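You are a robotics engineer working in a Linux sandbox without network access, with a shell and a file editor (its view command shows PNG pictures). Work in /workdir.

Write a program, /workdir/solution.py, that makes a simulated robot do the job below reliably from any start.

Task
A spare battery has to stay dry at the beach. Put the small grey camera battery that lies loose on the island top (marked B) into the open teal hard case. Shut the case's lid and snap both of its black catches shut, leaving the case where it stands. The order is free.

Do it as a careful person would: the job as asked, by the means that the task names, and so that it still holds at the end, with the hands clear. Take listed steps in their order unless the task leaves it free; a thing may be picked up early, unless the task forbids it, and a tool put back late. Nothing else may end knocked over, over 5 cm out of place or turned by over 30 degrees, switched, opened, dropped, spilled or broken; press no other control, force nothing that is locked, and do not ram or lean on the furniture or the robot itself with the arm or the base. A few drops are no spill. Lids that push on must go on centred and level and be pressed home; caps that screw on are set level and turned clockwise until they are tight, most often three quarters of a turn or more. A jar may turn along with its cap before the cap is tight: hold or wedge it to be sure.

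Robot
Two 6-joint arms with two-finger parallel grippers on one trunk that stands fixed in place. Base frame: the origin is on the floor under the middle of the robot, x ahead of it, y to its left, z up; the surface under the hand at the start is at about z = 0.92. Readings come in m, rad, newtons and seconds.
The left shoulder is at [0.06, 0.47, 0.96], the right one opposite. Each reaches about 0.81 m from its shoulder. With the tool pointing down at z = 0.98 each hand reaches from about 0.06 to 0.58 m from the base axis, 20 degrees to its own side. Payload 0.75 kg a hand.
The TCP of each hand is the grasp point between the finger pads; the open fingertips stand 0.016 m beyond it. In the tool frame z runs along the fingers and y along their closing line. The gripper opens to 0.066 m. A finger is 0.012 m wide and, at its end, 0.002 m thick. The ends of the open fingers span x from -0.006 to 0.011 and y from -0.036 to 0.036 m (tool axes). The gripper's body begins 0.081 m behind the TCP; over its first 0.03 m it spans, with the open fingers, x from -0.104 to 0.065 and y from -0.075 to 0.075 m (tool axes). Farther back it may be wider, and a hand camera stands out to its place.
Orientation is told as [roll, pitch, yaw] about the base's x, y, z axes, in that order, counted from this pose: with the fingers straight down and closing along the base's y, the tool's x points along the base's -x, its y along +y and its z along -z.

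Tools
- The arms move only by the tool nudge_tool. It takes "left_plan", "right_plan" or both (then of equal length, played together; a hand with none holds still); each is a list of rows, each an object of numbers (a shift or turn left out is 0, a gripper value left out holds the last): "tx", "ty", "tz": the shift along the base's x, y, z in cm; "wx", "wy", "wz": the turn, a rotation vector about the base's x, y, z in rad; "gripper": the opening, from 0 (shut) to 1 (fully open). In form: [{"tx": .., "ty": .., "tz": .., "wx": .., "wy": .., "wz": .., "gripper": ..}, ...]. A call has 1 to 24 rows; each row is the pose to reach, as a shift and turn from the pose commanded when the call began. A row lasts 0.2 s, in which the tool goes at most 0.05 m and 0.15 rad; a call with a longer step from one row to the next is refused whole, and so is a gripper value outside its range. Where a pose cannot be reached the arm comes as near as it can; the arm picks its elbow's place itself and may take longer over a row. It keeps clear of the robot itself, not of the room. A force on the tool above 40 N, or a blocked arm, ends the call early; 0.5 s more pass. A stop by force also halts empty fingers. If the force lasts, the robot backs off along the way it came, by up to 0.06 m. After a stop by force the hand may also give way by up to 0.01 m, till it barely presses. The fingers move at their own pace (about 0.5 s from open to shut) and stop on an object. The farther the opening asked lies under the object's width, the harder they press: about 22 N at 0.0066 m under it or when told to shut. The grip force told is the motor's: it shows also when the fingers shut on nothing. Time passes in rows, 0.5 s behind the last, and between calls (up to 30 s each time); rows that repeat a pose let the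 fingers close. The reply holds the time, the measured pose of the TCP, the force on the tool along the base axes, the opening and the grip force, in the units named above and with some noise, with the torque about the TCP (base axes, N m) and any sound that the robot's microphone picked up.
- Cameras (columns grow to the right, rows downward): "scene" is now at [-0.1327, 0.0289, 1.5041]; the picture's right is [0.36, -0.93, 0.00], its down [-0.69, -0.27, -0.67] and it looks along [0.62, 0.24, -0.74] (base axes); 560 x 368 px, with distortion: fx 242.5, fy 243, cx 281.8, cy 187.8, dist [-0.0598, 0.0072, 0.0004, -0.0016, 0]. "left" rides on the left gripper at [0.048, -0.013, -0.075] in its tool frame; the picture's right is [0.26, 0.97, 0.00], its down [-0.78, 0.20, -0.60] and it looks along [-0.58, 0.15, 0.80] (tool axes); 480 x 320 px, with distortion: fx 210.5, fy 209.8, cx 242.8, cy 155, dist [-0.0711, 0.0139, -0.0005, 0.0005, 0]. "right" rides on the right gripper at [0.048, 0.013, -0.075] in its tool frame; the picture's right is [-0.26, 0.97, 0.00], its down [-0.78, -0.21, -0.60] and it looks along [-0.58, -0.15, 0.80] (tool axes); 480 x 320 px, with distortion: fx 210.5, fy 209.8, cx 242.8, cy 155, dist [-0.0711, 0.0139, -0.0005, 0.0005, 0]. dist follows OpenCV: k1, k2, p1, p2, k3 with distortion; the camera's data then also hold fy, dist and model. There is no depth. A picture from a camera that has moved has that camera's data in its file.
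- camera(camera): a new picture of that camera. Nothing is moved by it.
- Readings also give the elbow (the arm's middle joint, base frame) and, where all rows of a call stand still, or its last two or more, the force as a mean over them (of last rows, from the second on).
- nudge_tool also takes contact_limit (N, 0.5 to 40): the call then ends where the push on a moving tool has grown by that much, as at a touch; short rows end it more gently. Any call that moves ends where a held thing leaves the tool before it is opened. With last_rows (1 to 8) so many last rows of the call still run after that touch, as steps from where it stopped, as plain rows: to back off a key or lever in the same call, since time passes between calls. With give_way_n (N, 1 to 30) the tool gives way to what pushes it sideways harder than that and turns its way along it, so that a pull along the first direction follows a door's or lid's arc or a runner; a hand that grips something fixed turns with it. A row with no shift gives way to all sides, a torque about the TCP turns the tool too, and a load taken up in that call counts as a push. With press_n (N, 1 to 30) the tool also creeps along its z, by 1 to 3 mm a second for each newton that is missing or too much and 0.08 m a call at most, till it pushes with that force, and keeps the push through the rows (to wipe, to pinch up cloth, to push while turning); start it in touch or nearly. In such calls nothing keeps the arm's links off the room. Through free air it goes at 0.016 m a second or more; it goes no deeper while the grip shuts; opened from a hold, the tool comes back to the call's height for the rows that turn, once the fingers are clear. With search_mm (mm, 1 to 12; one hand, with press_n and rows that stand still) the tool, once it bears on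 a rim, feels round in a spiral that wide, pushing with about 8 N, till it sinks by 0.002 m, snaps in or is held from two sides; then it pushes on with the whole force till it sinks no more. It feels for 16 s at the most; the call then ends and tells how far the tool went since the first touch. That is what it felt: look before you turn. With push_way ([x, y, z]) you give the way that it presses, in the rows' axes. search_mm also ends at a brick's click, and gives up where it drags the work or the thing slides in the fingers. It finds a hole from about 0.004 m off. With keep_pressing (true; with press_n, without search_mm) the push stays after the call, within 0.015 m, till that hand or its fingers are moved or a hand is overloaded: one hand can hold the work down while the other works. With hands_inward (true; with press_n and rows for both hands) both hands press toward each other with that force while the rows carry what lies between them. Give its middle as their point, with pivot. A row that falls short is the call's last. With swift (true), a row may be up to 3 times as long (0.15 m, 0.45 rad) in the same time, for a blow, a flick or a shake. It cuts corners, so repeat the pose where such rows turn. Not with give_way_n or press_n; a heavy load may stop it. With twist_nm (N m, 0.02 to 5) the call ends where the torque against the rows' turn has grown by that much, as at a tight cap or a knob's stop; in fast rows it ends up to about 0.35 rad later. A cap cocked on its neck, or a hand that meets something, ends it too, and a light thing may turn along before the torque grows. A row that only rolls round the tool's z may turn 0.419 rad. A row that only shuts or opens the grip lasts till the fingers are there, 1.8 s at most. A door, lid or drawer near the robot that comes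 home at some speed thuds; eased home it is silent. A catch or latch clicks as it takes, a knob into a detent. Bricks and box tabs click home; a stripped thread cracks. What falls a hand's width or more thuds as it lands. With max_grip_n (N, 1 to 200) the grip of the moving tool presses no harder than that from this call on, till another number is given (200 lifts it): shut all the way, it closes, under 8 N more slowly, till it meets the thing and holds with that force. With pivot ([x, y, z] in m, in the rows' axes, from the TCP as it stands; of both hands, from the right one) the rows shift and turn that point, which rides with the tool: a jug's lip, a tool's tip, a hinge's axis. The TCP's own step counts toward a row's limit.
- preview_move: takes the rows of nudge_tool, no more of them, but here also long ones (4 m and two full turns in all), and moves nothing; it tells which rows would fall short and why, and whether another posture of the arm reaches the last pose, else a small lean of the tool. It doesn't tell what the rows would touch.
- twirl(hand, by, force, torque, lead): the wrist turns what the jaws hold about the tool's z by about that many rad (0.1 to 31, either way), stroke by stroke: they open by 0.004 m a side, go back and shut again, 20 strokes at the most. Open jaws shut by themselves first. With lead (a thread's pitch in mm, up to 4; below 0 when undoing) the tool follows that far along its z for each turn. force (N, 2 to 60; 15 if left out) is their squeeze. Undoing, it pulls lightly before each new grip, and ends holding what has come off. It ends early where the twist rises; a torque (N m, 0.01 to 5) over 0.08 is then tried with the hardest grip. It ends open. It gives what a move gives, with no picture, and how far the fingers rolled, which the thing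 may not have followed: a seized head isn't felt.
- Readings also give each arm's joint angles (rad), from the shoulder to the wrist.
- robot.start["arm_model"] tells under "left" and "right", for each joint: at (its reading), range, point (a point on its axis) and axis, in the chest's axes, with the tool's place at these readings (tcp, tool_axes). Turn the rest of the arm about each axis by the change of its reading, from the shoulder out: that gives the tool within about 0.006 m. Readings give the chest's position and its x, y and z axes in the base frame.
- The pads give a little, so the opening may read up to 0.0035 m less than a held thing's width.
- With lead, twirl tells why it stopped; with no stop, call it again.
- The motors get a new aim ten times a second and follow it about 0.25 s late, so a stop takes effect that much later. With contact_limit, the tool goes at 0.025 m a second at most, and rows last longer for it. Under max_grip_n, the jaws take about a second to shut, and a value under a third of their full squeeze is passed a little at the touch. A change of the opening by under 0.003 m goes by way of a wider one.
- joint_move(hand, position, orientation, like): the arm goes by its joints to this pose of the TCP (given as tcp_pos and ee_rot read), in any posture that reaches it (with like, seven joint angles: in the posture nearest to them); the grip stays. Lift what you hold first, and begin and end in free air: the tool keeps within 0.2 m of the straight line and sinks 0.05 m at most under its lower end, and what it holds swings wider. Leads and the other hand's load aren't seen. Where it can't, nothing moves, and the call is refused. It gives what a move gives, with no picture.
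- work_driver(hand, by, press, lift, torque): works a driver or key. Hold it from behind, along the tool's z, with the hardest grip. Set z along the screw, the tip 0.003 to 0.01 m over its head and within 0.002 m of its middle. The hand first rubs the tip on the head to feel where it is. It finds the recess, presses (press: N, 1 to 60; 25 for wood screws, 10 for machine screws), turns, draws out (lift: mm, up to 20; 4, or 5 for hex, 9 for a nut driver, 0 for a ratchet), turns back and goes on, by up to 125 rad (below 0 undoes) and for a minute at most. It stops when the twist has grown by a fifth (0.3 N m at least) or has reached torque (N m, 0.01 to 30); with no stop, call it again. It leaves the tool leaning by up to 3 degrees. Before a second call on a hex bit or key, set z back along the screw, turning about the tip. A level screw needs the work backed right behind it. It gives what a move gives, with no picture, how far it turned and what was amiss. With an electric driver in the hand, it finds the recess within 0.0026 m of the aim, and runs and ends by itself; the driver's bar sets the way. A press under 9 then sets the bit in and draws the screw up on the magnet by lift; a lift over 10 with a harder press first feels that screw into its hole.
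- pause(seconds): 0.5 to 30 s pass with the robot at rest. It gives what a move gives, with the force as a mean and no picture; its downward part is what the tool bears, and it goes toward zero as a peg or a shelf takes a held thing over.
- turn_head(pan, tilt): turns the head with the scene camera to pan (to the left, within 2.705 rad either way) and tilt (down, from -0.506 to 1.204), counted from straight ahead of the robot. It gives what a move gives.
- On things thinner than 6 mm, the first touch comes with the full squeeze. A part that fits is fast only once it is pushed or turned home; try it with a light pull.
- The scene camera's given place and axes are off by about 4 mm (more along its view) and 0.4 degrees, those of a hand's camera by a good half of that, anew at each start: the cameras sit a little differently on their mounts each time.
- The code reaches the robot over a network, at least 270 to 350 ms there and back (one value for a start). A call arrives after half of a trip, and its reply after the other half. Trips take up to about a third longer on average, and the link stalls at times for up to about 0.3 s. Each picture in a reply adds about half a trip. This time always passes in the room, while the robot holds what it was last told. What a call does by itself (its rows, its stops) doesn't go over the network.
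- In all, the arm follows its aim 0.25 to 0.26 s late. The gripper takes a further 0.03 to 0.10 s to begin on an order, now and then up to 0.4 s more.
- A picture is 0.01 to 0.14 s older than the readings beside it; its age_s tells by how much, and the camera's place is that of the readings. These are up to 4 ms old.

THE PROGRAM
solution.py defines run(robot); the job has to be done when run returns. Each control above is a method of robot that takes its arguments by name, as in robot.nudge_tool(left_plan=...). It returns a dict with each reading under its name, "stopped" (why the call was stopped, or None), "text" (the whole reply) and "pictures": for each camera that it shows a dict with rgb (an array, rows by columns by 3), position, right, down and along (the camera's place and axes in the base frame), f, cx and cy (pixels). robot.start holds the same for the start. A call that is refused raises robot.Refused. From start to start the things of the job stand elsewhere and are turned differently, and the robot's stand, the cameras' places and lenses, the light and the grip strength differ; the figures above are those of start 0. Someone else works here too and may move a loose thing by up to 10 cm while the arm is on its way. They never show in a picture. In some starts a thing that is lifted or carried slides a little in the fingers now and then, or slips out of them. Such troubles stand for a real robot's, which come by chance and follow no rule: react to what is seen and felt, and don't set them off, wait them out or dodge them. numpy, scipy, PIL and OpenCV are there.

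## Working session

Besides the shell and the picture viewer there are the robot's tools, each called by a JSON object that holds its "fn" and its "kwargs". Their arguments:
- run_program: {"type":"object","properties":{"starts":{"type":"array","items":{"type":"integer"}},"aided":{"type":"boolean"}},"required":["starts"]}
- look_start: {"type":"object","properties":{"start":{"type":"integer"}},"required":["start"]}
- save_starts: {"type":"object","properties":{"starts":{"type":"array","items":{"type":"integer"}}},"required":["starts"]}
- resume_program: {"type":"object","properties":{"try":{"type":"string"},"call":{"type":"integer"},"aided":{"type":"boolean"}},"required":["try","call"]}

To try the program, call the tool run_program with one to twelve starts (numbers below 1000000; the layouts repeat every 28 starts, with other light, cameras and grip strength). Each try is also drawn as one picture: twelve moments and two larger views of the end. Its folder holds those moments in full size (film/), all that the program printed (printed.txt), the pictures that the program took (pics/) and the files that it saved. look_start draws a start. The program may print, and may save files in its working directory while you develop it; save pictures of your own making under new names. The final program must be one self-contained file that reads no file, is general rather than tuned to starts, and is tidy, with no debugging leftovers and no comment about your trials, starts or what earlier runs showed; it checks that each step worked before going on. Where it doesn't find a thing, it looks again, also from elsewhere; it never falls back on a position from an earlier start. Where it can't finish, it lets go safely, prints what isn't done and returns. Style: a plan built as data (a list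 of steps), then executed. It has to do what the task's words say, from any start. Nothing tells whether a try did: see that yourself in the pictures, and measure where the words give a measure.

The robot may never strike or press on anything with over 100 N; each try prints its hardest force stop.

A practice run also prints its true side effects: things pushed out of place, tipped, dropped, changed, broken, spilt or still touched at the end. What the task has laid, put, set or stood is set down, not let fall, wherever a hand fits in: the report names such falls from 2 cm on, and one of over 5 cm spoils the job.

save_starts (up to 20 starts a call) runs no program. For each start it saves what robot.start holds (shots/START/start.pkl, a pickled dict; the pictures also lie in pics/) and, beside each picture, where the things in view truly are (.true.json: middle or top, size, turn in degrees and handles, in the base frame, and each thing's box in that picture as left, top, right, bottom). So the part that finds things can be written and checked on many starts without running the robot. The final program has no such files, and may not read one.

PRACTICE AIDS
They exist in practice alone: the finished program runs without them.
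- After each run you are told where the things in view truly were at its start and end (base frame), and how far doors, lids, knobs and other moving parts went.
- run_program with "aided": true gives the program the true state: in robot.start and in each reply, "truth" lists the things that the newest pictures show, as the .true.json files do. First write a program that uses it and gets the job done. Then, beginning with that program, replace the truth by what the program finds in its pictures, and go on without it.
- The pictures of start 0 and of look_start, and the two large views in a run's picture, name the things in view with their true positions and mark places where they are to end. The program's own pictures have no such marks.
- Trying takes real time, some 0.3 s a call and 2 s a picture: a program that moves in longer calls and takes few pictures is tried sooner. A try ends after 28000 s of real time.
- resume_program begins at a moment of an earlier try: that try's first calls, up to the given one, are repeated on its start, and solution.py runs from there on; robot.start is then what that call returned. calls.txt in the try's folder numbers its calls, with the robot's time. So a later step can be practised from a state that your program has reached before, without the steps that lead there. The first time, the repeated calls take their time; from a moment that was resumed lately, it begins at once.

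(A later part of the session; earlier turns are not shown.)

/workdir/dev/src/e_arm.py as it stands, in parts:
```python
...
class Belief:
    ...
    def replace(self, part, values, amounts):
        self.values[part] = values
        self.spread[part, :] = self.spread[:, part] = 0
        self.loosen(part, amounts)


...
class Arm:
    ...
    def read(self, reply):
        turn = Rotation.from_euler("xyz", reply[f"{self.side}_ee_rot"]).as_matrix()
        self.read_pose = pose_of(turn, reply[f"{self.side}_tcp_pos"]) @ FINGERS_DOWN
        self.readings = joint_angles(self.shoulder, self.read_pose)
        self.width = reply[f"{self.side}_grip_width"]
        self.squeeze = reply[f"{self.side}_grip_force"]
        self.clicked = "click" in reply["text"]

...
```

```bash
cd /workdir; cat dev/src/e_arm.py
```

```text
# ---------------------------------------------------------------------------- what is known

class Belief:
    """One Gaussian estimate of the things' places and of the errors in the robot's readings."""
    CASE, BATTERY, HEAD = np.arange(6), np.arange(6, 9), np.arange(9, 15)
    JOINTS = {"left": np.arange(15, 21), "right": np.arange(21, 27)}

    def __init__(self):
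        joints = [0.012, 0.015, 0.02, 0.035, 0.035, 0.035]
        self.values = np.zeros(27)
        self.spread = np.diag(np.square([1.0] * 9 + [0.003] * 3 + [0.006] * 3 + joints * 2))

    def loosen(self, part, amounts):
        self.spread[part, part] += np.square(amounts)

    def replace(self, part, values, amounts):
        self.values[part] = values
        self.spread[part, :] = self.spread[:, part] = 0
        self.loosen(part, amounts)


# ---------------------------------------------------------------------------- moving an arm

DEAD_BAND = np.array([0.002, 0.013, 0.006, 0.002, 0.002, 0.002])
PARKED = np.array([0.0, -0.45, 1.6, 0.0, 1.95, 0.0])


class Arm:
    """One arm. Its moves make up for the errors of its readings and for its joints' friction."""

    def __init__(self, robot, side, belief):
        start = robot.start
        self.robot, self.side, self.belief, self.part = robot, side, belief, Belief.JOINTS[side]
        self.shoulder = np.add(start["chest position"], start["arm_model"][side]["point"][1])
        self.read(start)
        self.command, self.asked, self.last_seen = self.read_pose, self.readings, self.readings
        self.sag, self.way = np.zeros(6), np.zeros(6)
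        self.parked, self.load = False, None
        self.nominal_mount = inverse(self.read_pose) @ Picture(start["pictures"][side]).pose
        self.mount, self.palm = self.nominal_mount, palm_points(self.nominal_mount)

    def read(self, reply):
        turn = Rotation.from_euler("xyz", reply[f"{self.side}_ee_rot"]).as_matrix()
        self.read_pose = pose_of(turn, reply[f"{self.side}_tcp_pos"]) @ FINGERS_DOWN
        self.readings = joint_angles(self.shoulder, self.read_pose)
        self.width = reply[f"{self.side}_grip_width"]
        self.squeeze = reply[f"{self.side}_grip_force"]
        self.clicked = "click" in reply["text"]

    @property
    def joints(self):
        return self.readings + self.belief.values[self.part]

    @property
    def pose(self):
        return tool_pose(self.shoulder, self.joints)

    def posture(self, pose):
        joints = joint_angles(self.shoulder, pose)
        if np.any((joints < JOINT_LOW) | (joints > JOINT_HIGH)):
            raise Setback(f"the {self.side} arm does not reach that far")
        return joints

    def send(self, poses, opening):
        """Command these tool poses, one a row."""
        for first in range(0, len(poses), 24):
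            some, plan = np.array(poses[first:first + 24]), []
            for move, turn in zip(*difference(self.command, some)):
                plan.append(dict(zip(("tx", "ty", "tz", "wx", "wy", "wz"),
                                     np.r_[100 * move, turn].tolist())))
                if opening is not None:
                    plan[-1]["gripper"] = float(np.clip(opening / FULL_OPENING, 0, 1))
            reply = self.robot.nudge_tool(**{f"{self.side}_plan": plan})
            self.read(reply)
            self.command, self.parked = some[-1], False
            if reply["stopped"] or "out of reach" in reply["text"]:
                self.command, self.asked = self.read_pose, self.readings
                raise Setback(reply["stopped"] or f"the {self.side} arm fell short")

    def rows_between(self, start, end, pace):
        move, turn = difference(*(tool_pose(self.shoulder, np.linspace(start, end, 9)[part])
                                  for part in (slice(8), slice(1, 9))))
        count = 8 * max(np.linalg.norm(move, axis=1).max() / pace,
                        np.linalg.norm(turn, axis=1).max() / 0.13)
        steps = np.linspace(start, end, int(count + 0.95) + 1)[1:]
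        return list(tool_pose(self.shoulder, steps))

    def follow(self, postures, pace=0.04, opening=None, touching=False):
        """Go through postures, each leg straight in the joints, at most pace metres a row.

        A joint that turns back is first led across its dead band. Unless the hand is touching
        something, what the joints fall short by is taken for sag and made up for from then on.
        """
        aim, rows = joint_angles(self.shoulder, self.command), []
        for posture in postures:
            wanted = posture - self.belief.values[self.part]
            change = wanted - self.asked
            self.way = np.where(np.abs(change) > 0.002, np.sign(change), self.way)
            lead = self.sag + self.way * DEAD_BAND
            rows += self.rows_between(aim, self.asked + lead, 0.04)
            rows += self.rows_between(self.asked + lead, wanted + lead, pace)
            aim, self.asked = wanted + lead, wanted
        self.send(rows or [self.command], opening)
        if not touching:
            self.sag = np.clip(self.sag + self.asked - self.readings, -0.05, 0.05)
            self.asked = self.readings

    def settle(self, pose):
        for _ in range(3):
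            if apart(self.pose, pose) > 0.002:
                self.follow([self.posture(pose)], pace=0.015)

    def glide(self, pose, step=0.015, touching=False):
        """Go straight to a pose in short calls, each of which corrects the one before."""
        start, (move, turn) = self.pose, difference(self.pose, pose)
        for part in np.linspace(0, 1, int(apart(start, pose) / step) + 2)[1:]:
            next_pose = pose_of(Rotation.from_rotvec(part * turn).as_matrix() @ start[:3, :3],
                                start[:3, 3] + part * move)
            self.follow([self.posture(next_pose)], step / 2, touching=touching and part == 1)
            if apart(self.pose, next_pose) > 0.02:
                raise Setback(f"something is in the way of the {self.side} hand")

    def grip(self, opening):
        self.send([self.command], opening)

    def go_to(self, goal, boxes, opening=None):
        """Travel clear of the boxes to a posture; from the parking place, swing round first."""
        if self.parked:
            self.follow([np.r_[goal[0], PARKED[1:]]], opening=opening)
        fingers = finger_points(max(self.width, opening or 0))
        loaded = self.load is not None
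        if loaded:
            fingers = np.vstack([fingers, apply(self.load, BATTERY_POINTS)])
        self.follow(route(self, goal, boxes, fingers, loaded), 0.025 if loaded else 0.04, opening)

    def park(self, boxes):
        if not self.parked:
            self.go_to(np.r_[self.joints[0], PARKED[1:]], boxes)
            self.follow([PARKED], opening=FULL_OPENING)
            self.parked = True
```

```bash
cd /workdir; cat dev/src/f_job.py; cat dev/debug.py; cat dev/build.sh
```

```text
# ---------------------------------------------------------------------------- looking

LOOKOUT = np.array([-0.45, 1.7, 0.0, 1.25, 0.0])
RAISED_CATCH, SHUT = radians(46), radians(7)


class Workplace:
    """The robot's arms and cameras, and what they have found out so far."""

    def __init__(self, robot):
        self.robot, self.belief = robot, Belief()
        self.arms = [Arm(robot, side, self.belief) for side in ("left", "right")]
        self.case_found = self.battery_stowed = False
        self.battery_level = TABLE
        self.overview = None

    @property
    def case(self):
        return Case(self.belief.values[Belief.CASE])

    @property
    def boxes(self):
        return self.case.boxes() if self.case_found else [TABLE_BOX]

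    @property
    def battery(self):
        x, y, heading = self.belief.values[Belief.BATTERY]
        return shift(x, y, self.battery_level + BATTERY_SIZE[Z] / 2) @ spin(Z, heading)

    def set_angle(self, link, angle):
        self.belief.replace(Belief.CASE[2 + link], angle, 0.05)

    def park(self, but=None):
        for arm in self.arms:
            if arm is not but:
                arm.park(self.boxes)

    def picture(self, arm=None):
        """A new picture from an arm's camera or, without an arm, from the head's."""
        name = arm.side if arm else "scene"
        picture = Picture(self.robot.camera(camera=name)["pictures"][name])
        said = picture.pose
        if arm:
            readings = joint_angles(arm.shoulder, said @ inverse(arm.nominal_mount))
            travelled = min(np.abs(readings - arm.last_seen).max(), 1.0)
            self.belief.loosen(arm.part, (0.15 + travelled) * np.repeat([0.005, 0.012], 3))
            arm.last_seen = readings
            picture.pose_at = lambda v: tool_pose(arm.shoulder, readings + v[arm.part]) @ arm.mount
            for side in (1, -1):
                finger = np.vstack(finger_rings(arm.width, side)[:2])
                picture.hide(apply(said @ inverse(arm.mount), finger), 5)
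            if arm.load is not None:
                picture.hide(apply(said @ inverse(arm.mount) @ arm.load, BATTERY_POINTS), 12)
        else:
            picture.pose_at = lambda v: said @ moved(v[Belief.HEAD])
        picture.pose = picture.pose_at(self.belief.values)
        return picture

    def lookouts(self):
        """Pictures of the table from the hands' cameras, from one place after another."""
        for arm in reversed(self.arms):
            for waist in (0.65, 0.3, 1.0):
                arm.go_to(np.r_[-np.sign(arm.shoulder[Y]) * waist, LOOKOUT], self.boxes)
                yield self.picture(arm)
            arm.park(self.boxes)

    def search_case(self, picture):
        """Look for the case all over a picture; say whether it was found."""
        known = self.case.values
        if self.case_found:
            guesses = rough_cases(picture, known[2] + degrees_from(-60, 60, 10),
                                  degrees_from(0, 120, 20), known[4:])[:3] + [self.case]
        else:
            guesses = rough_cases(picture, degrees_from(0, 350, 10), [OPEN_LID], [OPEN_CATCH] * 2)
        fits = []
        for guess in guesses[:4]:
            trial = deepcopy(self.belief)
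            trial.replace(Belief.CASE, guess.values, [0.02, 0.02, 0.2, 0.15, 0.03, 0.03])
            fits.append(fit_case(picture, trial.values, trial.spread, (6, 6, 4, 3, 2, 2)))
        return self.accept(picture, fits, 0.7)

    def accept(self, picture, fits, least):
        """Take over the best of some fits of the case, if it is good enough."""
        quality, values, spread = max(fits, key=lambda fit: fit[0], default=(0, None, None))
        if quality >= least:
            self.belief.values, self.belief.spread, self.case_found = values, spread, True
        picture.pose = picture.pose_at(self.belief.values)
        return quality >= least

    def survey(self):
        """With both arms out of the way, find the case from the head or else from the hands."""
        self.park()
        self.overview = self.picture()
        if not (self.search_case(self.overview) or any(map(self.search_case, self.lookouts()))):
            raise Setback("the case is not to be seen")

    def sight_case(self, arm, needed=True):
        """Place the hand against the case by its own camera; returns the picture."""
        before, picture = self.case.pose, self.picture(arm)
        self.belief.loosen(Belief.CASE[:3], [0.002, 0.002, 0.01])
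        in_view = Outline(picture, self.case).is_teal.sum() > 80
        fits = [fit_case(picture, self.belief.values, self.belief.spread, reaches)
                for reaches in ((40, 20, 12, 8, 5, 3, 3), (10, 8, 5, 3, 3))]
        if not self.accept(picture, fits, 0.6) and (needed or in_view):
            raise Setback("the case is not where it was")
        if apart(before, self.case.pose) > 0.025:
            raise Setback("the case has been moved")
        return picture

    def sight_catch(self, arm, link):
        """Place the hand against the case, and read the angle of a catch."""
        angle = catch_angle(self.sight_case(arm), self.case, link)
        if angle is not None:
            self.set_angle(link, angle)
        return angle

    def see_battery(self, picture, wanted, level, close):
        """Find the battery's label in a picture; say whether it was found."""
        top, score = find_label(picture, wanted, level + BATTERY_SIZE[Z], close)
        if score < 0.7:
            return False
        values = np.r_[top[:2, 3], np.arctan2(top[Y, X], top[X, X])]
        move, turn = difference(self.battery, top)
        if close and np.linalg.norm(move[:2]) < 0.03 and abs(turn[Z]) < 0.25:
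            self.belief.loosen(Belief.BATTERY, [0.006, 0.006, 0.05])
        else:
            self.belief.replace(Belief.BATTERY, values, [0.05, 0.05, 0.5])
        self.battery_level, seen = level, inverse(picture.pose) @ top
        ray, distance = unit(seen[:3, 3]), np.linalg.norm(seen[:3, 3])

        def misfit(v):
            face = shift(*v[Belief.BATTERY[:2]], level + BATTERY_SIZE[Z]) @ spin(Z, v[8])
            move, turn = difference(seen, inverse(picture.pose_at(v)) @ face)
            across = move - ray * (ray @ move)
            return np.r_[across / (0.004 * distance), close * (ray @ move) / (0.02 * distance),
                         turn @ seen[:3, Z] / 0.03]

        belief = self.belief
        belief.values, belief.spread = solve(misfit, belief.values, belief.values, belief.spread, 1)
        return True

    def in_tray(self, point):
        x, y, _ = apply(inverse(self.case.pose), [point])[0]
        return abs(x) < 0.06 and abs(y) < 0.095

    def search_battery(self, picture):
        """Look for the battery on the table within reach, and in the tray."""
        def on_table(point):
            return 0.15 < point[X] < 0.85 and abs(point[Y]) < 0.6 and not self.in_tray(point)

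        return (self.see_battery(picture, on_table, TABLE, False)
                or self.see_battery(picture, self.in_tray, TABLE + TRAY_FLOOR, False))

    def sight_battery(self, arm):
        """Place the hand against the battery by its own camera."""
        before = self.battery
        if not self.see_battery(self.picture(arm), lambda p: np.linalg.norm(p - before[:3, 3]) < .08,
                                self.battery_level, True):
            raise Setback("the battery is not where it was")
        move, turn = difference(before, self.battery)
        if np.linalg.norm(move) > 0.025 or abs(turn[Z]) > 0.25:
            raise Setback("the battery has been moved")


# ---------------------------------------------------------------------------- the steps

def get_ready(place):
    """Park the arms, learn where the hands' cameras sit, and find the case."""
    place.park()
    for arm in place.arms:
        pictures = [Picture(place.robot.start["pictures"][arm.side]), place.picture(arm)]
        arm.mount = camera_on_hand(pictures, arm.nominal_mount)
    place.robot.turn_head(pan=0.0, tilt=0.75)
    place.survey()


def approach(place, path, frame):
    """Bring the path's arm, with the other one parked, to the first pose of the path."""
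    if not np.isfinite(path.cost):
        raise Setback("neither arm can get at it")
    arm = path.arm
    place.park(but=arm)
    arm.go_to(arm.posture(frame @ path.poses[0]), place.boxes,
              path.opening if arm.load is None else None)
    return arm


def check_hold(arm):
    if arm.width < 0.025:
        arm.load = None
        raise Setback("the battery is not between the fingers")


def take_battery(place, arm, grasp):
    far, near, gripping = poses = pick_up(GRASPS[grasp])
    approach(place, Path(arm, poses, FULL_OPENING, 0.0), place.battery)
    place.sight_battery(arm)
    arm.glide(place.battery @ near, step=0.04)
    place.sight_battery(arm)
    arm.settle(place.battery @ near)
    arm.glide(place.battery @ gripping, touching=True)
    arm.grip(0.0)
    check_hold(arm)
    arm.load = inverse(GRASPS[grasp])
    arm.glide(shift(z=0.03) @ arm.pose, step=0.04)
    check_hold(arm)


def set_battery_down(place, path, to_tray):
    arm = approach(place, path, place.case.pose if to_tray else np.eye(4))
    check_hold(arm)
    if to_tray:
        place.sight_case(arm, needed=False)
    above, _, down = (place.case.pose if to_tray else np.eye(4)) @ path.poses
    arm.settle(above)
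    arm.glide(shift(z=0.012) @ down, step=0.02)
    check_hold(arm)
    arm.glide(shift(z=-0.003) @ down, step=0.02, touching=True)
    arm.load = None
    arm.grip(path.opening)
    arm.glide(above, step=0.025)
    arm.grip(FULL_OPENING)
    if to_tray:
        place.battery_stowed = shows_in_tray(place.sight_case(arm), place.case)


def move_battery(place):
    """Carry the battery into the tray or, first, to where the other arm can take it on."""
    if not (place.search_battery(place.overview)
            or any(map(place.search_battery, place.lookouts()))):
        raise Setback("the battery is not to be seen")
    if place.in_tray(place.battery[:3, 3]):
        place.battery_stowed = True
        return
    spots = bare_spots(place.overview, place.battery[:3, 3])
    farther = np.max([np.linalg.norm(spots - arm.shoulder, axis=1) for arm in place.arms], axis=0)
    grasp, path, to_tray = battery_trip(place.arms, place.case, place.battery,
                                        spots[np.argsort(farther)[:40]])
    if grasp is None:
        raise Setback("neither arm can get at the battery")
    take_battery(place, path.arm, grasp)
    set_battery_down(place, path, to_tray)
    place.survey()


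def shut_lid(place):
    path = best_of(lid_sweep(arm, place.case, by_edge)
                   for arm in place.arms for by_edge in (False, True))
    arm = approach(place, path, place.case.pose)
    place.sight_case(arm, needed=False)
    _, ready, *sweep = place.case.pose @ path.poses
    arm.glide(ready, step=0.03)
    arm.settle(ready)
    arm.follow([arm.posture(pose) for pose in sweep], pace=0.008, touching=True)
    arm.glide(backed_off(sweep[-1], 0.04, 0.02), step=0.08)
    place.survey()


def raise_catch(place):
    paths = {link: best_of(catch_lift(arm, place.case, link, opening)
                           for arm in place.arms for opening in (0.045, FULL_OPENING))
             for link in CATCHES if place.case.angle(link) > RAISED_CATCH}
    link = min(paths, key=lambda link: paths[link].cost)
    far, near, under, _, risen = paths[link].poses
    arm = approach(place, paths[link], place.case.pose)
    place.sight_case(arm)
    arm.glide(place.case.pose @ near, step=0.03)
    place.sight_case(arm)
    arm.settle(place.case.pose @ near)
    arm.glide(place.case.pose @ under)
    arm.glide(place.case.pose @ risen, step=0.012)
    arm.glide(place.case.pose @ far, step=0.08)
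    if place.sight_catch(arm, link) is None:
        raise Setback("the catch is not to be seen")


def snap_catch(place):
    link = min((link for link in CATCHES if place.case.angle(link) > SHUT), key=place.case.angle)
    path = best_of(catch_pinch(arm, place.case, link) for arm in place.arms)
    far, near, standing = path.poses
    arm = approach(place, path, place.case.pose)
    place.sight_case(arm)
    arm.glide(place.case.pose @ near, step=0.04)
    place.sight_case(arm)
    arm.settle(place.case.pose @ near)
    arm.glide(place.case.pose @ shift(z=0.004) @ standing)
    clicked = False
    for width in PINCH_WIDTHS:
        pressing = place.case.pose @ shift(z=-0.008) @ pinching(standing, width)
        arm.follow([arm.posture(pressing)], 0.005, width, touching=True)
        clicked |= arm.clicked
        if arm.squeeze > 8:
            break
    wider = arm.width + 0.012
    arm.follow([arm.posture(place.case.pose @ shift(z=0.004) @ pinching(standing, wider))],
               0.005, wider, touching=True)
    arm.glide(place.case.pose @ near, step=0.04)
    arm.grip(FULL_OPENING)
    arm.glide(place.case.pose @ far, step=0.08)
    place.belief.loosen(Belief.CASE[:3], [0.005, 0.005, 0.03])
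    if place.sight_catch(arm, link) is None and clicked:
        place.set_angle(link, 0.0)


def catches_within(angle, count):
    return lambda place: sum(place.case.angle(link) <= angle for link in CATCHES) >= count


def recover(place):
    """Draw the hands back from whatever they were at, and look at the table afresh."""
    for arm in place.arms:
        if not arm.parked:
            arm.grip(min(arm.width + 0.012, FULL_OPENING))
            arm.load = None
            arm.glide(backed_off(arm.pose, 0.04, 0.01), step=0.08)
    place.survey()


@dataclass
class Step:
    what: str
    do: callable
    is_done: callable
    tries: int = 4


def run(robot):
    plan = [
        Step("find the case", get_ready, lambda place: place.case_found),
        Step("put the battery into the case", move_battery, lambda place: place.battery_stowed, 8),
        Step("shut the lid", shut_lid, lambda place: place.case.angle(LID) < SHUT),
        Step("raise one catch", raise_catch, catches_within(RAISED_CATCH, 1)),
        Step("snap one catch shut", snap_catch, catches_within(SHUT, 1)),
        Step("raise the other catch", raise_catch, catches_within(RAISED_CATCH, 2)),
        Step("snap the other catch shut", snap_catch, catches_within(SHUT, 2))]
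    place = Workplace(robot)
    while (left := [step for step in plan if not step.is_done(place)]) and left[0].tries:
        step = left[0]
        step.tries -= 1
        try:
            step.do(place)
        except (Setback, robot.Refused) as setback:
            print(f"Trying to {step.what}: {setback}.")
            recover(place)
    place.park()
    print("Not done: " + "; ".join(step.what for step in left) if left else "The job is done.")


# ======================= dev only: logging wrapper
import pickle as _pk, time as _tm, traceback as _tb
np.set_printoptions(precision=1, suppress=True, linewidth=200)
_LOG=[]; _T={}; _N=[0]; _P=[None]
_STD=('time','left_tcp','left_ee','left_con','left_mom','left_grip','left_joint a','left_elbow','right_tcp','right_ee','right_con','right_mom','right_grip','right_joint a','right_elbow','chest','head','taken','left joints allow','right joints allow','left_mean','right_mean','stops so far')
_wrap=lambda a:(a+pi)%(2*pi)-pi
def _truth(r):
    tr=r.get('truth') or []
    if isinstance(tr,dict): tr=tr.get('things',[])
    for t in tr: _T[t['name']]=t
class _Rec:
    def __init__(s,r): s._r=r; s.start=r.start; s.Refused=r.Refused; _truth(r.start)
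    def __getattr__(s,n):
        f=getattr(s._r,n)
        def g(**k):
            r=f(**k); _N[0]+=1; _truth(r)
            ex=[l for l in r['text'].split('\n') if l and not l.startswith(_STD)]
            if ex and n!='camera': print('   #%d'%_N[0],n,ex)
            for h in ('left','right'):
                F=r.get(h+'_contact_force')
                if F is not None and np.linalg.norm(F)>33: print('   #%d big force'%_N[0],h,F)
            _LOG.append((_N[0],n,k,r,deepcopy(_P[0].belief.values) if _P[0] else None)); return r
        return g
def _st():
    p=_P[0]; c=p.case.values; s='case %.3f %.3f %.1f ang %s'%(c[0],c[1],np.degrees(_wrap(c[2])),np.degrees(c[3:]))
    if 'hard case' in _T:
        t=_T['hard case']; a=radians(t['yaw']-90); g=lambda k:_T[k]['now'] if k in _T else None
        s+=' err %s %.1f true %s %s %s'%((c[:2]-np.array(t['centre'][:2])+.005*np.array([np.cos(a),np.sin(a)]))*1e3,np.degrees(_wrap(c[2]-a)),g('hard case lid'),g('left case catch'),g('right case catch'))
    return s
def _patch(owner,name,after):
    f=owner[name] if isinstance(owner,dict) else getattr(owner,name)
    def g(*a,**k):
        r=f(*a,**k); after(r,*a,**k); return r
    if isinstance(owner,dict): owner[name]=g
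    else: setattr(owner,name,g)
_FITS=[]
_acc=Workplace.accept
def _accept(s,pic,fits,least):
    before=[a.pose for a in s.arms]; c0=s.case.pose; v0,s0=s.belief.values.copy(),s.belief.spread.copy()
    r=_acc(s,pic,fits,least)
    d=[(inverse(s.case.pose)@a.pose-inverse(c0)@b)[:3,3]*1e3 for a,b in zip(s.arms,before) if not a.parked]
    _FITS.append((_N[0],v0,s0,s.belief.values.copy(),pic.pose.copy(),[a.mount for a in s.arms],[a.width for a in s.arms],[a.load for a in s.arms]))
    print(' #%d fit q'%_N[0],[round(float(f[0]),2) for f in fits],'hand shift',*d,_st(),*['dq%s'%(s.belief.values[a.part]*1e3).round() for a in s.arms if not a.parked]); return r
Workplace.accept=_accept
_sb=Workplace.see_battery
def _see(s,pic,wanted,level,close):
    before=[a.pose for a in s.arms]; b0=s.battery; r=_sb(s,pic,wanted,level,close); b=s.battery
    d=[(a.pose[:3,3]-b[:3,3]-p[:3,3]+b0[:3,3])*1e3 for a,p in zip(s.arms,before) if not a.parked]
    t=_T.get('camera battery')
    print(' #%d battery'%_N[0],r,'%.3f %.3f'%tuple(b[:2,3]),'hand shift',*d,'err %s %.0f tilt %s'%((b[:3,3]-t['centre'])*1e3,np.degrees(_wrap(s.belief.values[8]-radians(t['yaw']))),t.get('tilt')) if t else ''); return r
Workplace.see_battery=_see
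_G=globals()
_patch(_G,'find_label',lambda r,*a:print('   label %.2f'%r[1]))
_patch(_G,'catch_angle',lambda r,p,c,l:print('   catch',l,None if r is None else round(np.degrees(r))))
_patch(Arm,'glide',lambda r,s,pose,**k:print('   #%d glide %s err'%(_N[0],k),(s.pose-pose)[:3,3]*1e3))
_patch(Arm,'settle',lambda r,s,pose:print('   #%d settle err'%_N[0],(s.pose-pose)[:3,3]*1e3))
_patch(Arm,'grip',lambda r,s,o:print('   #%d grip %.3f -> %.4f %.0fN'%(_N[0],o,s.width,s.squeeze)))
_patch(Arm,'go_to',lambda r,s,goal,*a:print('   #%d go_to %s err'%(_N[0],s.side),(s.pose-tool_pose(s.shoulder,goal))[:3,3]*1e3))
_ap=approach
def approach(place,path,frame):
    if np.isfinite(path.cost):
        z=path.poses[-1][:3,2]; print('  path',path.arm.side,'cost %.1f heading %.0f lean %.0f open %.3f'%(path.cost,np.degrees(np.arctan2(z[1],z[0])),np.degrees(np.arccos(-z[2])),path.opening))
    return _ap(place,path,frame)
for _n in ('get_ready','move_battery','shut_lid','raise_catch','snap_catch','recover'):
    def _mk(f,n):
        def g(place):
            _P[0]=place; print('== #%d %s'%(_N[0],n)); return f(place)
        return g
    _G[_n]=_mk(_G[_n],_n)
_run=run
def run(robot):
    t=_tm.process_time()
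    try: _run(_Rec(robot))
    except Exception: print(_tb.format_exc())
    finally:
        _pk.dump((_LOG,_FITS),open('log.pkl','wb')); print('cpu %.0f'%(_tm.process_time()-t)); print('.\n'*0,end='')
_patch(_G,'shows_in_tray',lambda r,*a:print('   in tray',r))
#!/bin/bash
cd /workdir; cat dev/src/*.py > solution.py
[ "$1" = final ] || cat dev/debug.py >> solution.py
python3 -m py_compile solution.py && wc -l solution.py
```

```bash
cd /workdir; dev/build.sh
```

```text
1510 solution.py
```

{"fn": "run_program", "kwargs": {"starts": [1], "aided": true}}

```text
start 1: the program ran to its end; ended at 221 s after 129 calls; force stops 0; side effects: none; picture: runs/013_start1/film.png
truly, at the start (base frame, m): camera battery middle [0.436, -0.179, 0.929], turned 140.0 degrees; hard case middle [0.346, 0.05, 0.945], turned -69.0 degrees; hard case lid middle [0.433, 0.084, 1.037], turned to 100.4 degrees (shut 0.0, open 120.0); left case catch middle [0.245, 0.069, 0.948], turned to 80.0 degrees (shut 0.0, open 80.0); right case catch middle [0.285, -0.033, 0.948], turned to 80.0 degrees (shut 0.0, open 80.0); wallet middle [0.528, 0.34, 0.929], turned -76.0 degrees; tripod leg middle [0.64, -0.457, 0.95], turned to -0.0 degrees (shut -60.0, open 60.0); tripod leg middle [0.672, -0.442, 0.996], turned to -0.0 degrees (shut -60.0, open 60.0); tripod leg middle [0.705, -0.426, 1.042], turned to -0.0 degrees (shut -60.0, open 60.0); tripod head middle [0.722, -0.434, 1.132], turned to 12.0 degrees (shut -45.0, open 45.0); flexible tripod middle [0.73, -0.422, 1.096], turned -90.0 degrees
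truly, at the end (base frame, m): hard case middle [0.349, 0.051, 0.945], turned -69.0 degrees; hard case lid middle [0.352, 0.052, 0.977], turned to -0.0 degrees (shut 0.0, open 120.0); left case catch middle [0.263, 0.077, 0.969], turned to 0.0 degrees (shut 0.0, open 80.0); right case catch middle [0.303, -0.026, 0.969], turned to 0.0 degrees (shut 0.0, open 80.0); wallet middle [0.528, 0.34, 0.929], turned -76.0 degrees; tripod leg middle [0.64, -0.457, 0.95], turned to -0.0 degrees (shut -60.0, open 60.0)
truly, parts that move: hard case lid turns from 0 (shut) to 120 (open) degrees: 100.4 at the start, -0 to 100.4 on the way, -0 at the end; left case catch turns from 0 (shut) to 80 (open) degrees: 80 at the start, -0 to 80 on the way, 0 at the end; right case catch turns from 0 (shut) to 80 (open) degrees: 80 at the start, -0 to 80 on the way, 0 at the end; tripod leg turns from -60 (shut) to 60 (open) degrees: -0 at the start, -0 to -0 on the way, -0 at the end; tripod leg turns from -60 (shut) to 60 (open) degrees: -0 at the start, -0 to -0 on the way, -0 at the end; tripod leg turns from -60 (shut) to 60 (open) degrees: -0 at the start, -0 to -0 on the way, -0 at the end; tripod head turns from -45 (shut) to 45 (open) degrees: 12 at the start, 12 to 12 on the way, 12 at the end; tripod leg turns from -60 (shut) to 60 (open) degrees: -0 at the start, -0 to -0 on the way, -0 at the end
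  #69 glide {'step': 0.04} err [-1.4 -1.3  4.2]
 #70 fit q [0.86, 0.86] hand shift [-0.8  0.3 -0.5] case 0.357 0.053 -158.4 ang [-0.2 81.1 20.3] err [6.8 1.6] 0.6 true -0.0 80.0 18.6 dq[ 19.   5.  -4. -42. -36. -85.]
   #71 settle err [-0.2 -0.1 -1.4]
   #72 glide {} err [-0.8 -0.2  1.1]
   #79 nudge_tool ['heard: click']
   #83 glide {'step': 0.04} err [ 2.3  1.8 -8.7]
   #84 grip 0.066 -> 0.0662 0N
   #85 glide {'step': 0.08} err [-0.6 -1.3  0.2]
 #86 fit q [0.89, 0.89] hand shift [4.  1.  0.3] case 0.362 0.055 -158.6 ang [-0.2 81.1 20.3] err [9.2 1.5] 0.4 true -0.0 80.0 0.0 dq[ 19.   5.  -4. -46. -36. -86.]
   catch 3 2
== #86 raise_catch
  path left cost 0.9 heading 105 lean 45 open 0.045
   #87 go_to right err [-0.2 -3.6  6.2]
   #90 go_to left err [-3.6 -1.2 -7.6]
 #91 fit q [0.9, 0.9] hand shift [-2.5 -0.  -3.1] case 0.360 0.057 -158.5 ang [-0.3 81.4  2.5] err [7.8 2.9] 0.5 true -0.0 80.0 0.0 dq[ -4.  11. -12.  43.   9.  13.]
   #93 glide {'step': 0.03} err [-0.7 -1.7 -1.3]
 #94 fit q [0.87, 0.87] hand shift [ 0.1  0.1 -0.2] case 0.361 0.057 -158.4 ang [-0.3 81.5  2.5] err [7.9 3.3] 0.6 true -0.0 80.0 0.0 dq[ -4.  12. -12.  42.  10.  12.]
   #96 settle err [-0.1  1.1  0.3]
   #99 glide {} err [-0.3  0.9  0.2]
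   #104 glide {'step': 0.012} err [ 0.2 -1.8 -0.9]
   #105 glide {'step': 0.08} err [ 1.1 -2.2  3.2]
 #106 fit q [0.93, 0.93] hand shift [-1.3 -1.5  0. ] case 0.360 0.056 -158.1 ang [-0.3 81.6  2.4] err [8.8 3.2] 0.9 true -0.0 19.1 0.0 dq[ -4.  12. -12.  45.  10.  13.]
   catch 2 20
== #106 snap_catch
  path left cost 0.0 heading 180 lean 16 open 0.066
   #107 go_to left err [-2.1 -2.2 -2.9]
 #108 fit q [0.94, 0.94] hand shift [0.  3.  0.2] case 0.360 0.058 -158.2 ang [-0.3 20.6  2.3] err [8.7 4.9] 0.8 true -0.0 19.1 0.0 dq[ -7.  12. -12.  55.   5.  10.]
   #110 glide {'step': 0.04} err [-0.9 -1.5  2.6]
 #111 fit q [0.91, 0.91] hand shift [-0.4 -0.5 -0.2] case 0.360 0.057 -158.3 ang [-0.3 20.7  2.3] err [8.6 3.9] 0.7 true -0.0 19.1 0.0 dq[ -7.  13. -12.  56.   4.   8.]
   #112 settle err [ 0.3  0.1 -1. ]
   #113 glide {} err [0.3 1.4 1.3]
   #120 nudge_tool ['heard: click']
   #124 glide {'step': 0.04} err [ 1.3 -0.3  2.2]
   #125 grip 0.066 -> 0.0660 0N
   #126 glide {'step': 0.08} err [-1.  -0.4 -0.6]
 #127 fit q [0.94, 0.94] hand shift [ 1.4  0.5 -0.1] case 0.361 0.058 -158.3 ang [-0.3 20.8  2.2] err [7.6 5.1] 0.7 true -0.0 0.0 0.0 dq[ -7.  13. -12.  56.   6.   8.]
   catch 2 2
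   #128 go_to left err [-1.3 -1.4  5.8]
The job is done.
cpu 13
```

View /workdir/runs/013_start1/film.png

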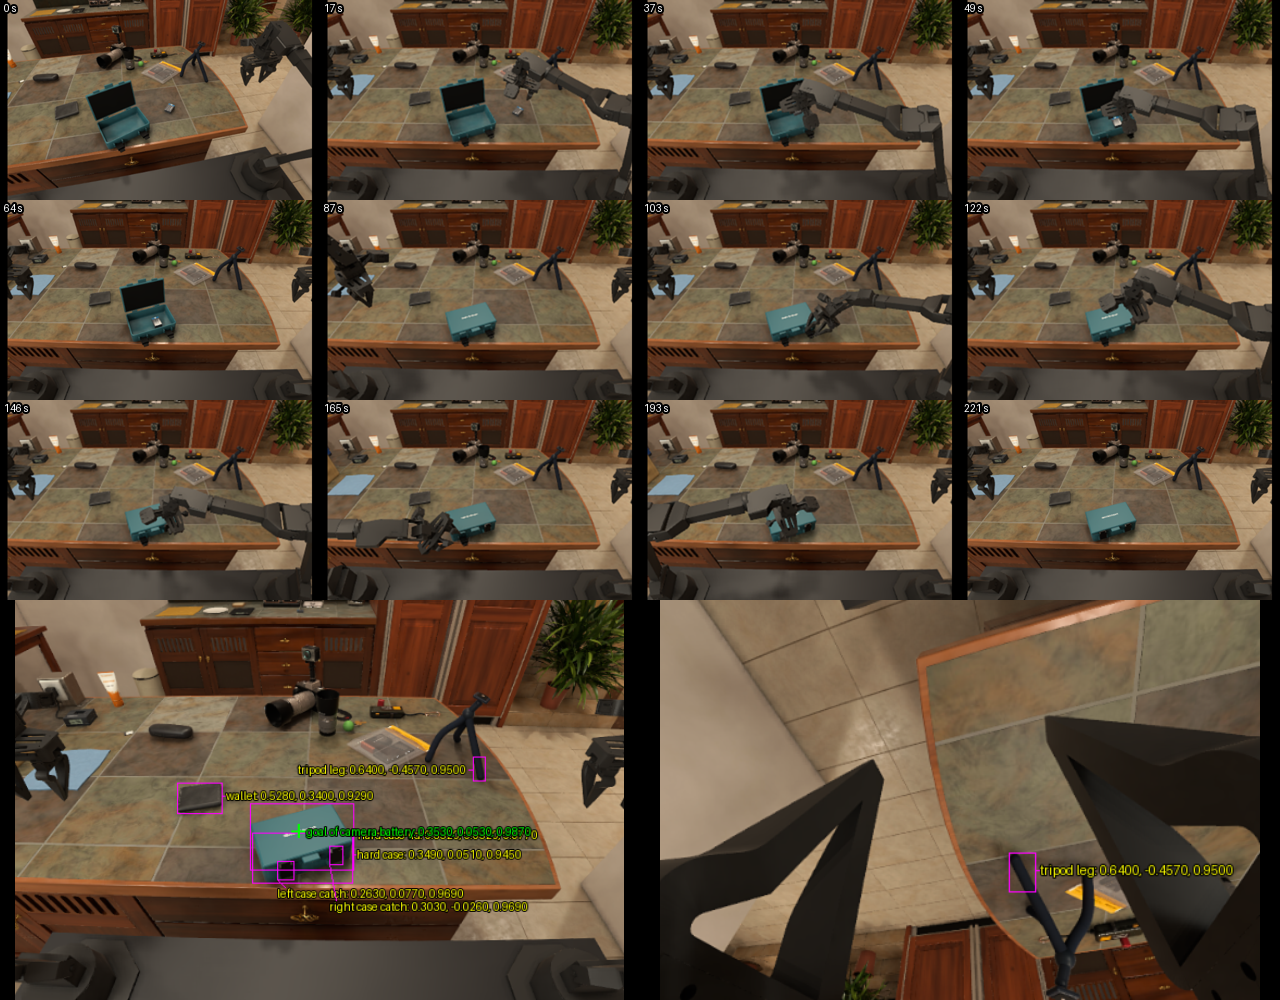

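```bash
cd /workdir; ls runs/013_start1; python3 - <<'E'
s=open('dev/debug.py').read()
s=s.replace("_LOG=[]; _T={}","""import builtins as _bi
_DBG=[]
def print(*a,**k):
    t=' '.join(str(x) for x in a); _DBG.append(t)
    if t.startswith(('Trying','Not done','The job','Traceback','cpu')) or 'big force' in t: _bi.print('#%d'%_N[0],t)
_LOG=[]; _T={}""")
s=s.replace("print('.\\n'*0,end='')","open('dbg.txt','w').write('\\n'.join(_DBG)+'\\n')")
open('dev/debug.py','w').write(s)
E
dev/build.sh; tail -8 dev/debug.py
```

```text
calls.txt
film
film.png
log.pkl
pics
printed.txt
solution.py
1515 solution.py
_run=run
def run(robot):
    t=_tm.process_time()
    try: _run(_Rec(robot))
    except Exception: print(_tb.format_exc())
    finally:
        _pk.dump((_LOG,_FITS),open('log.pkl','wb')); print('cpu %.0f'%(_tm.process_time()-t)); open('dbg.txt','w').write('\n'.join(_DBG)+'\n')
_patch(_G,'shows_in_tray',lambda r,*a:print('   in tray',r))
```

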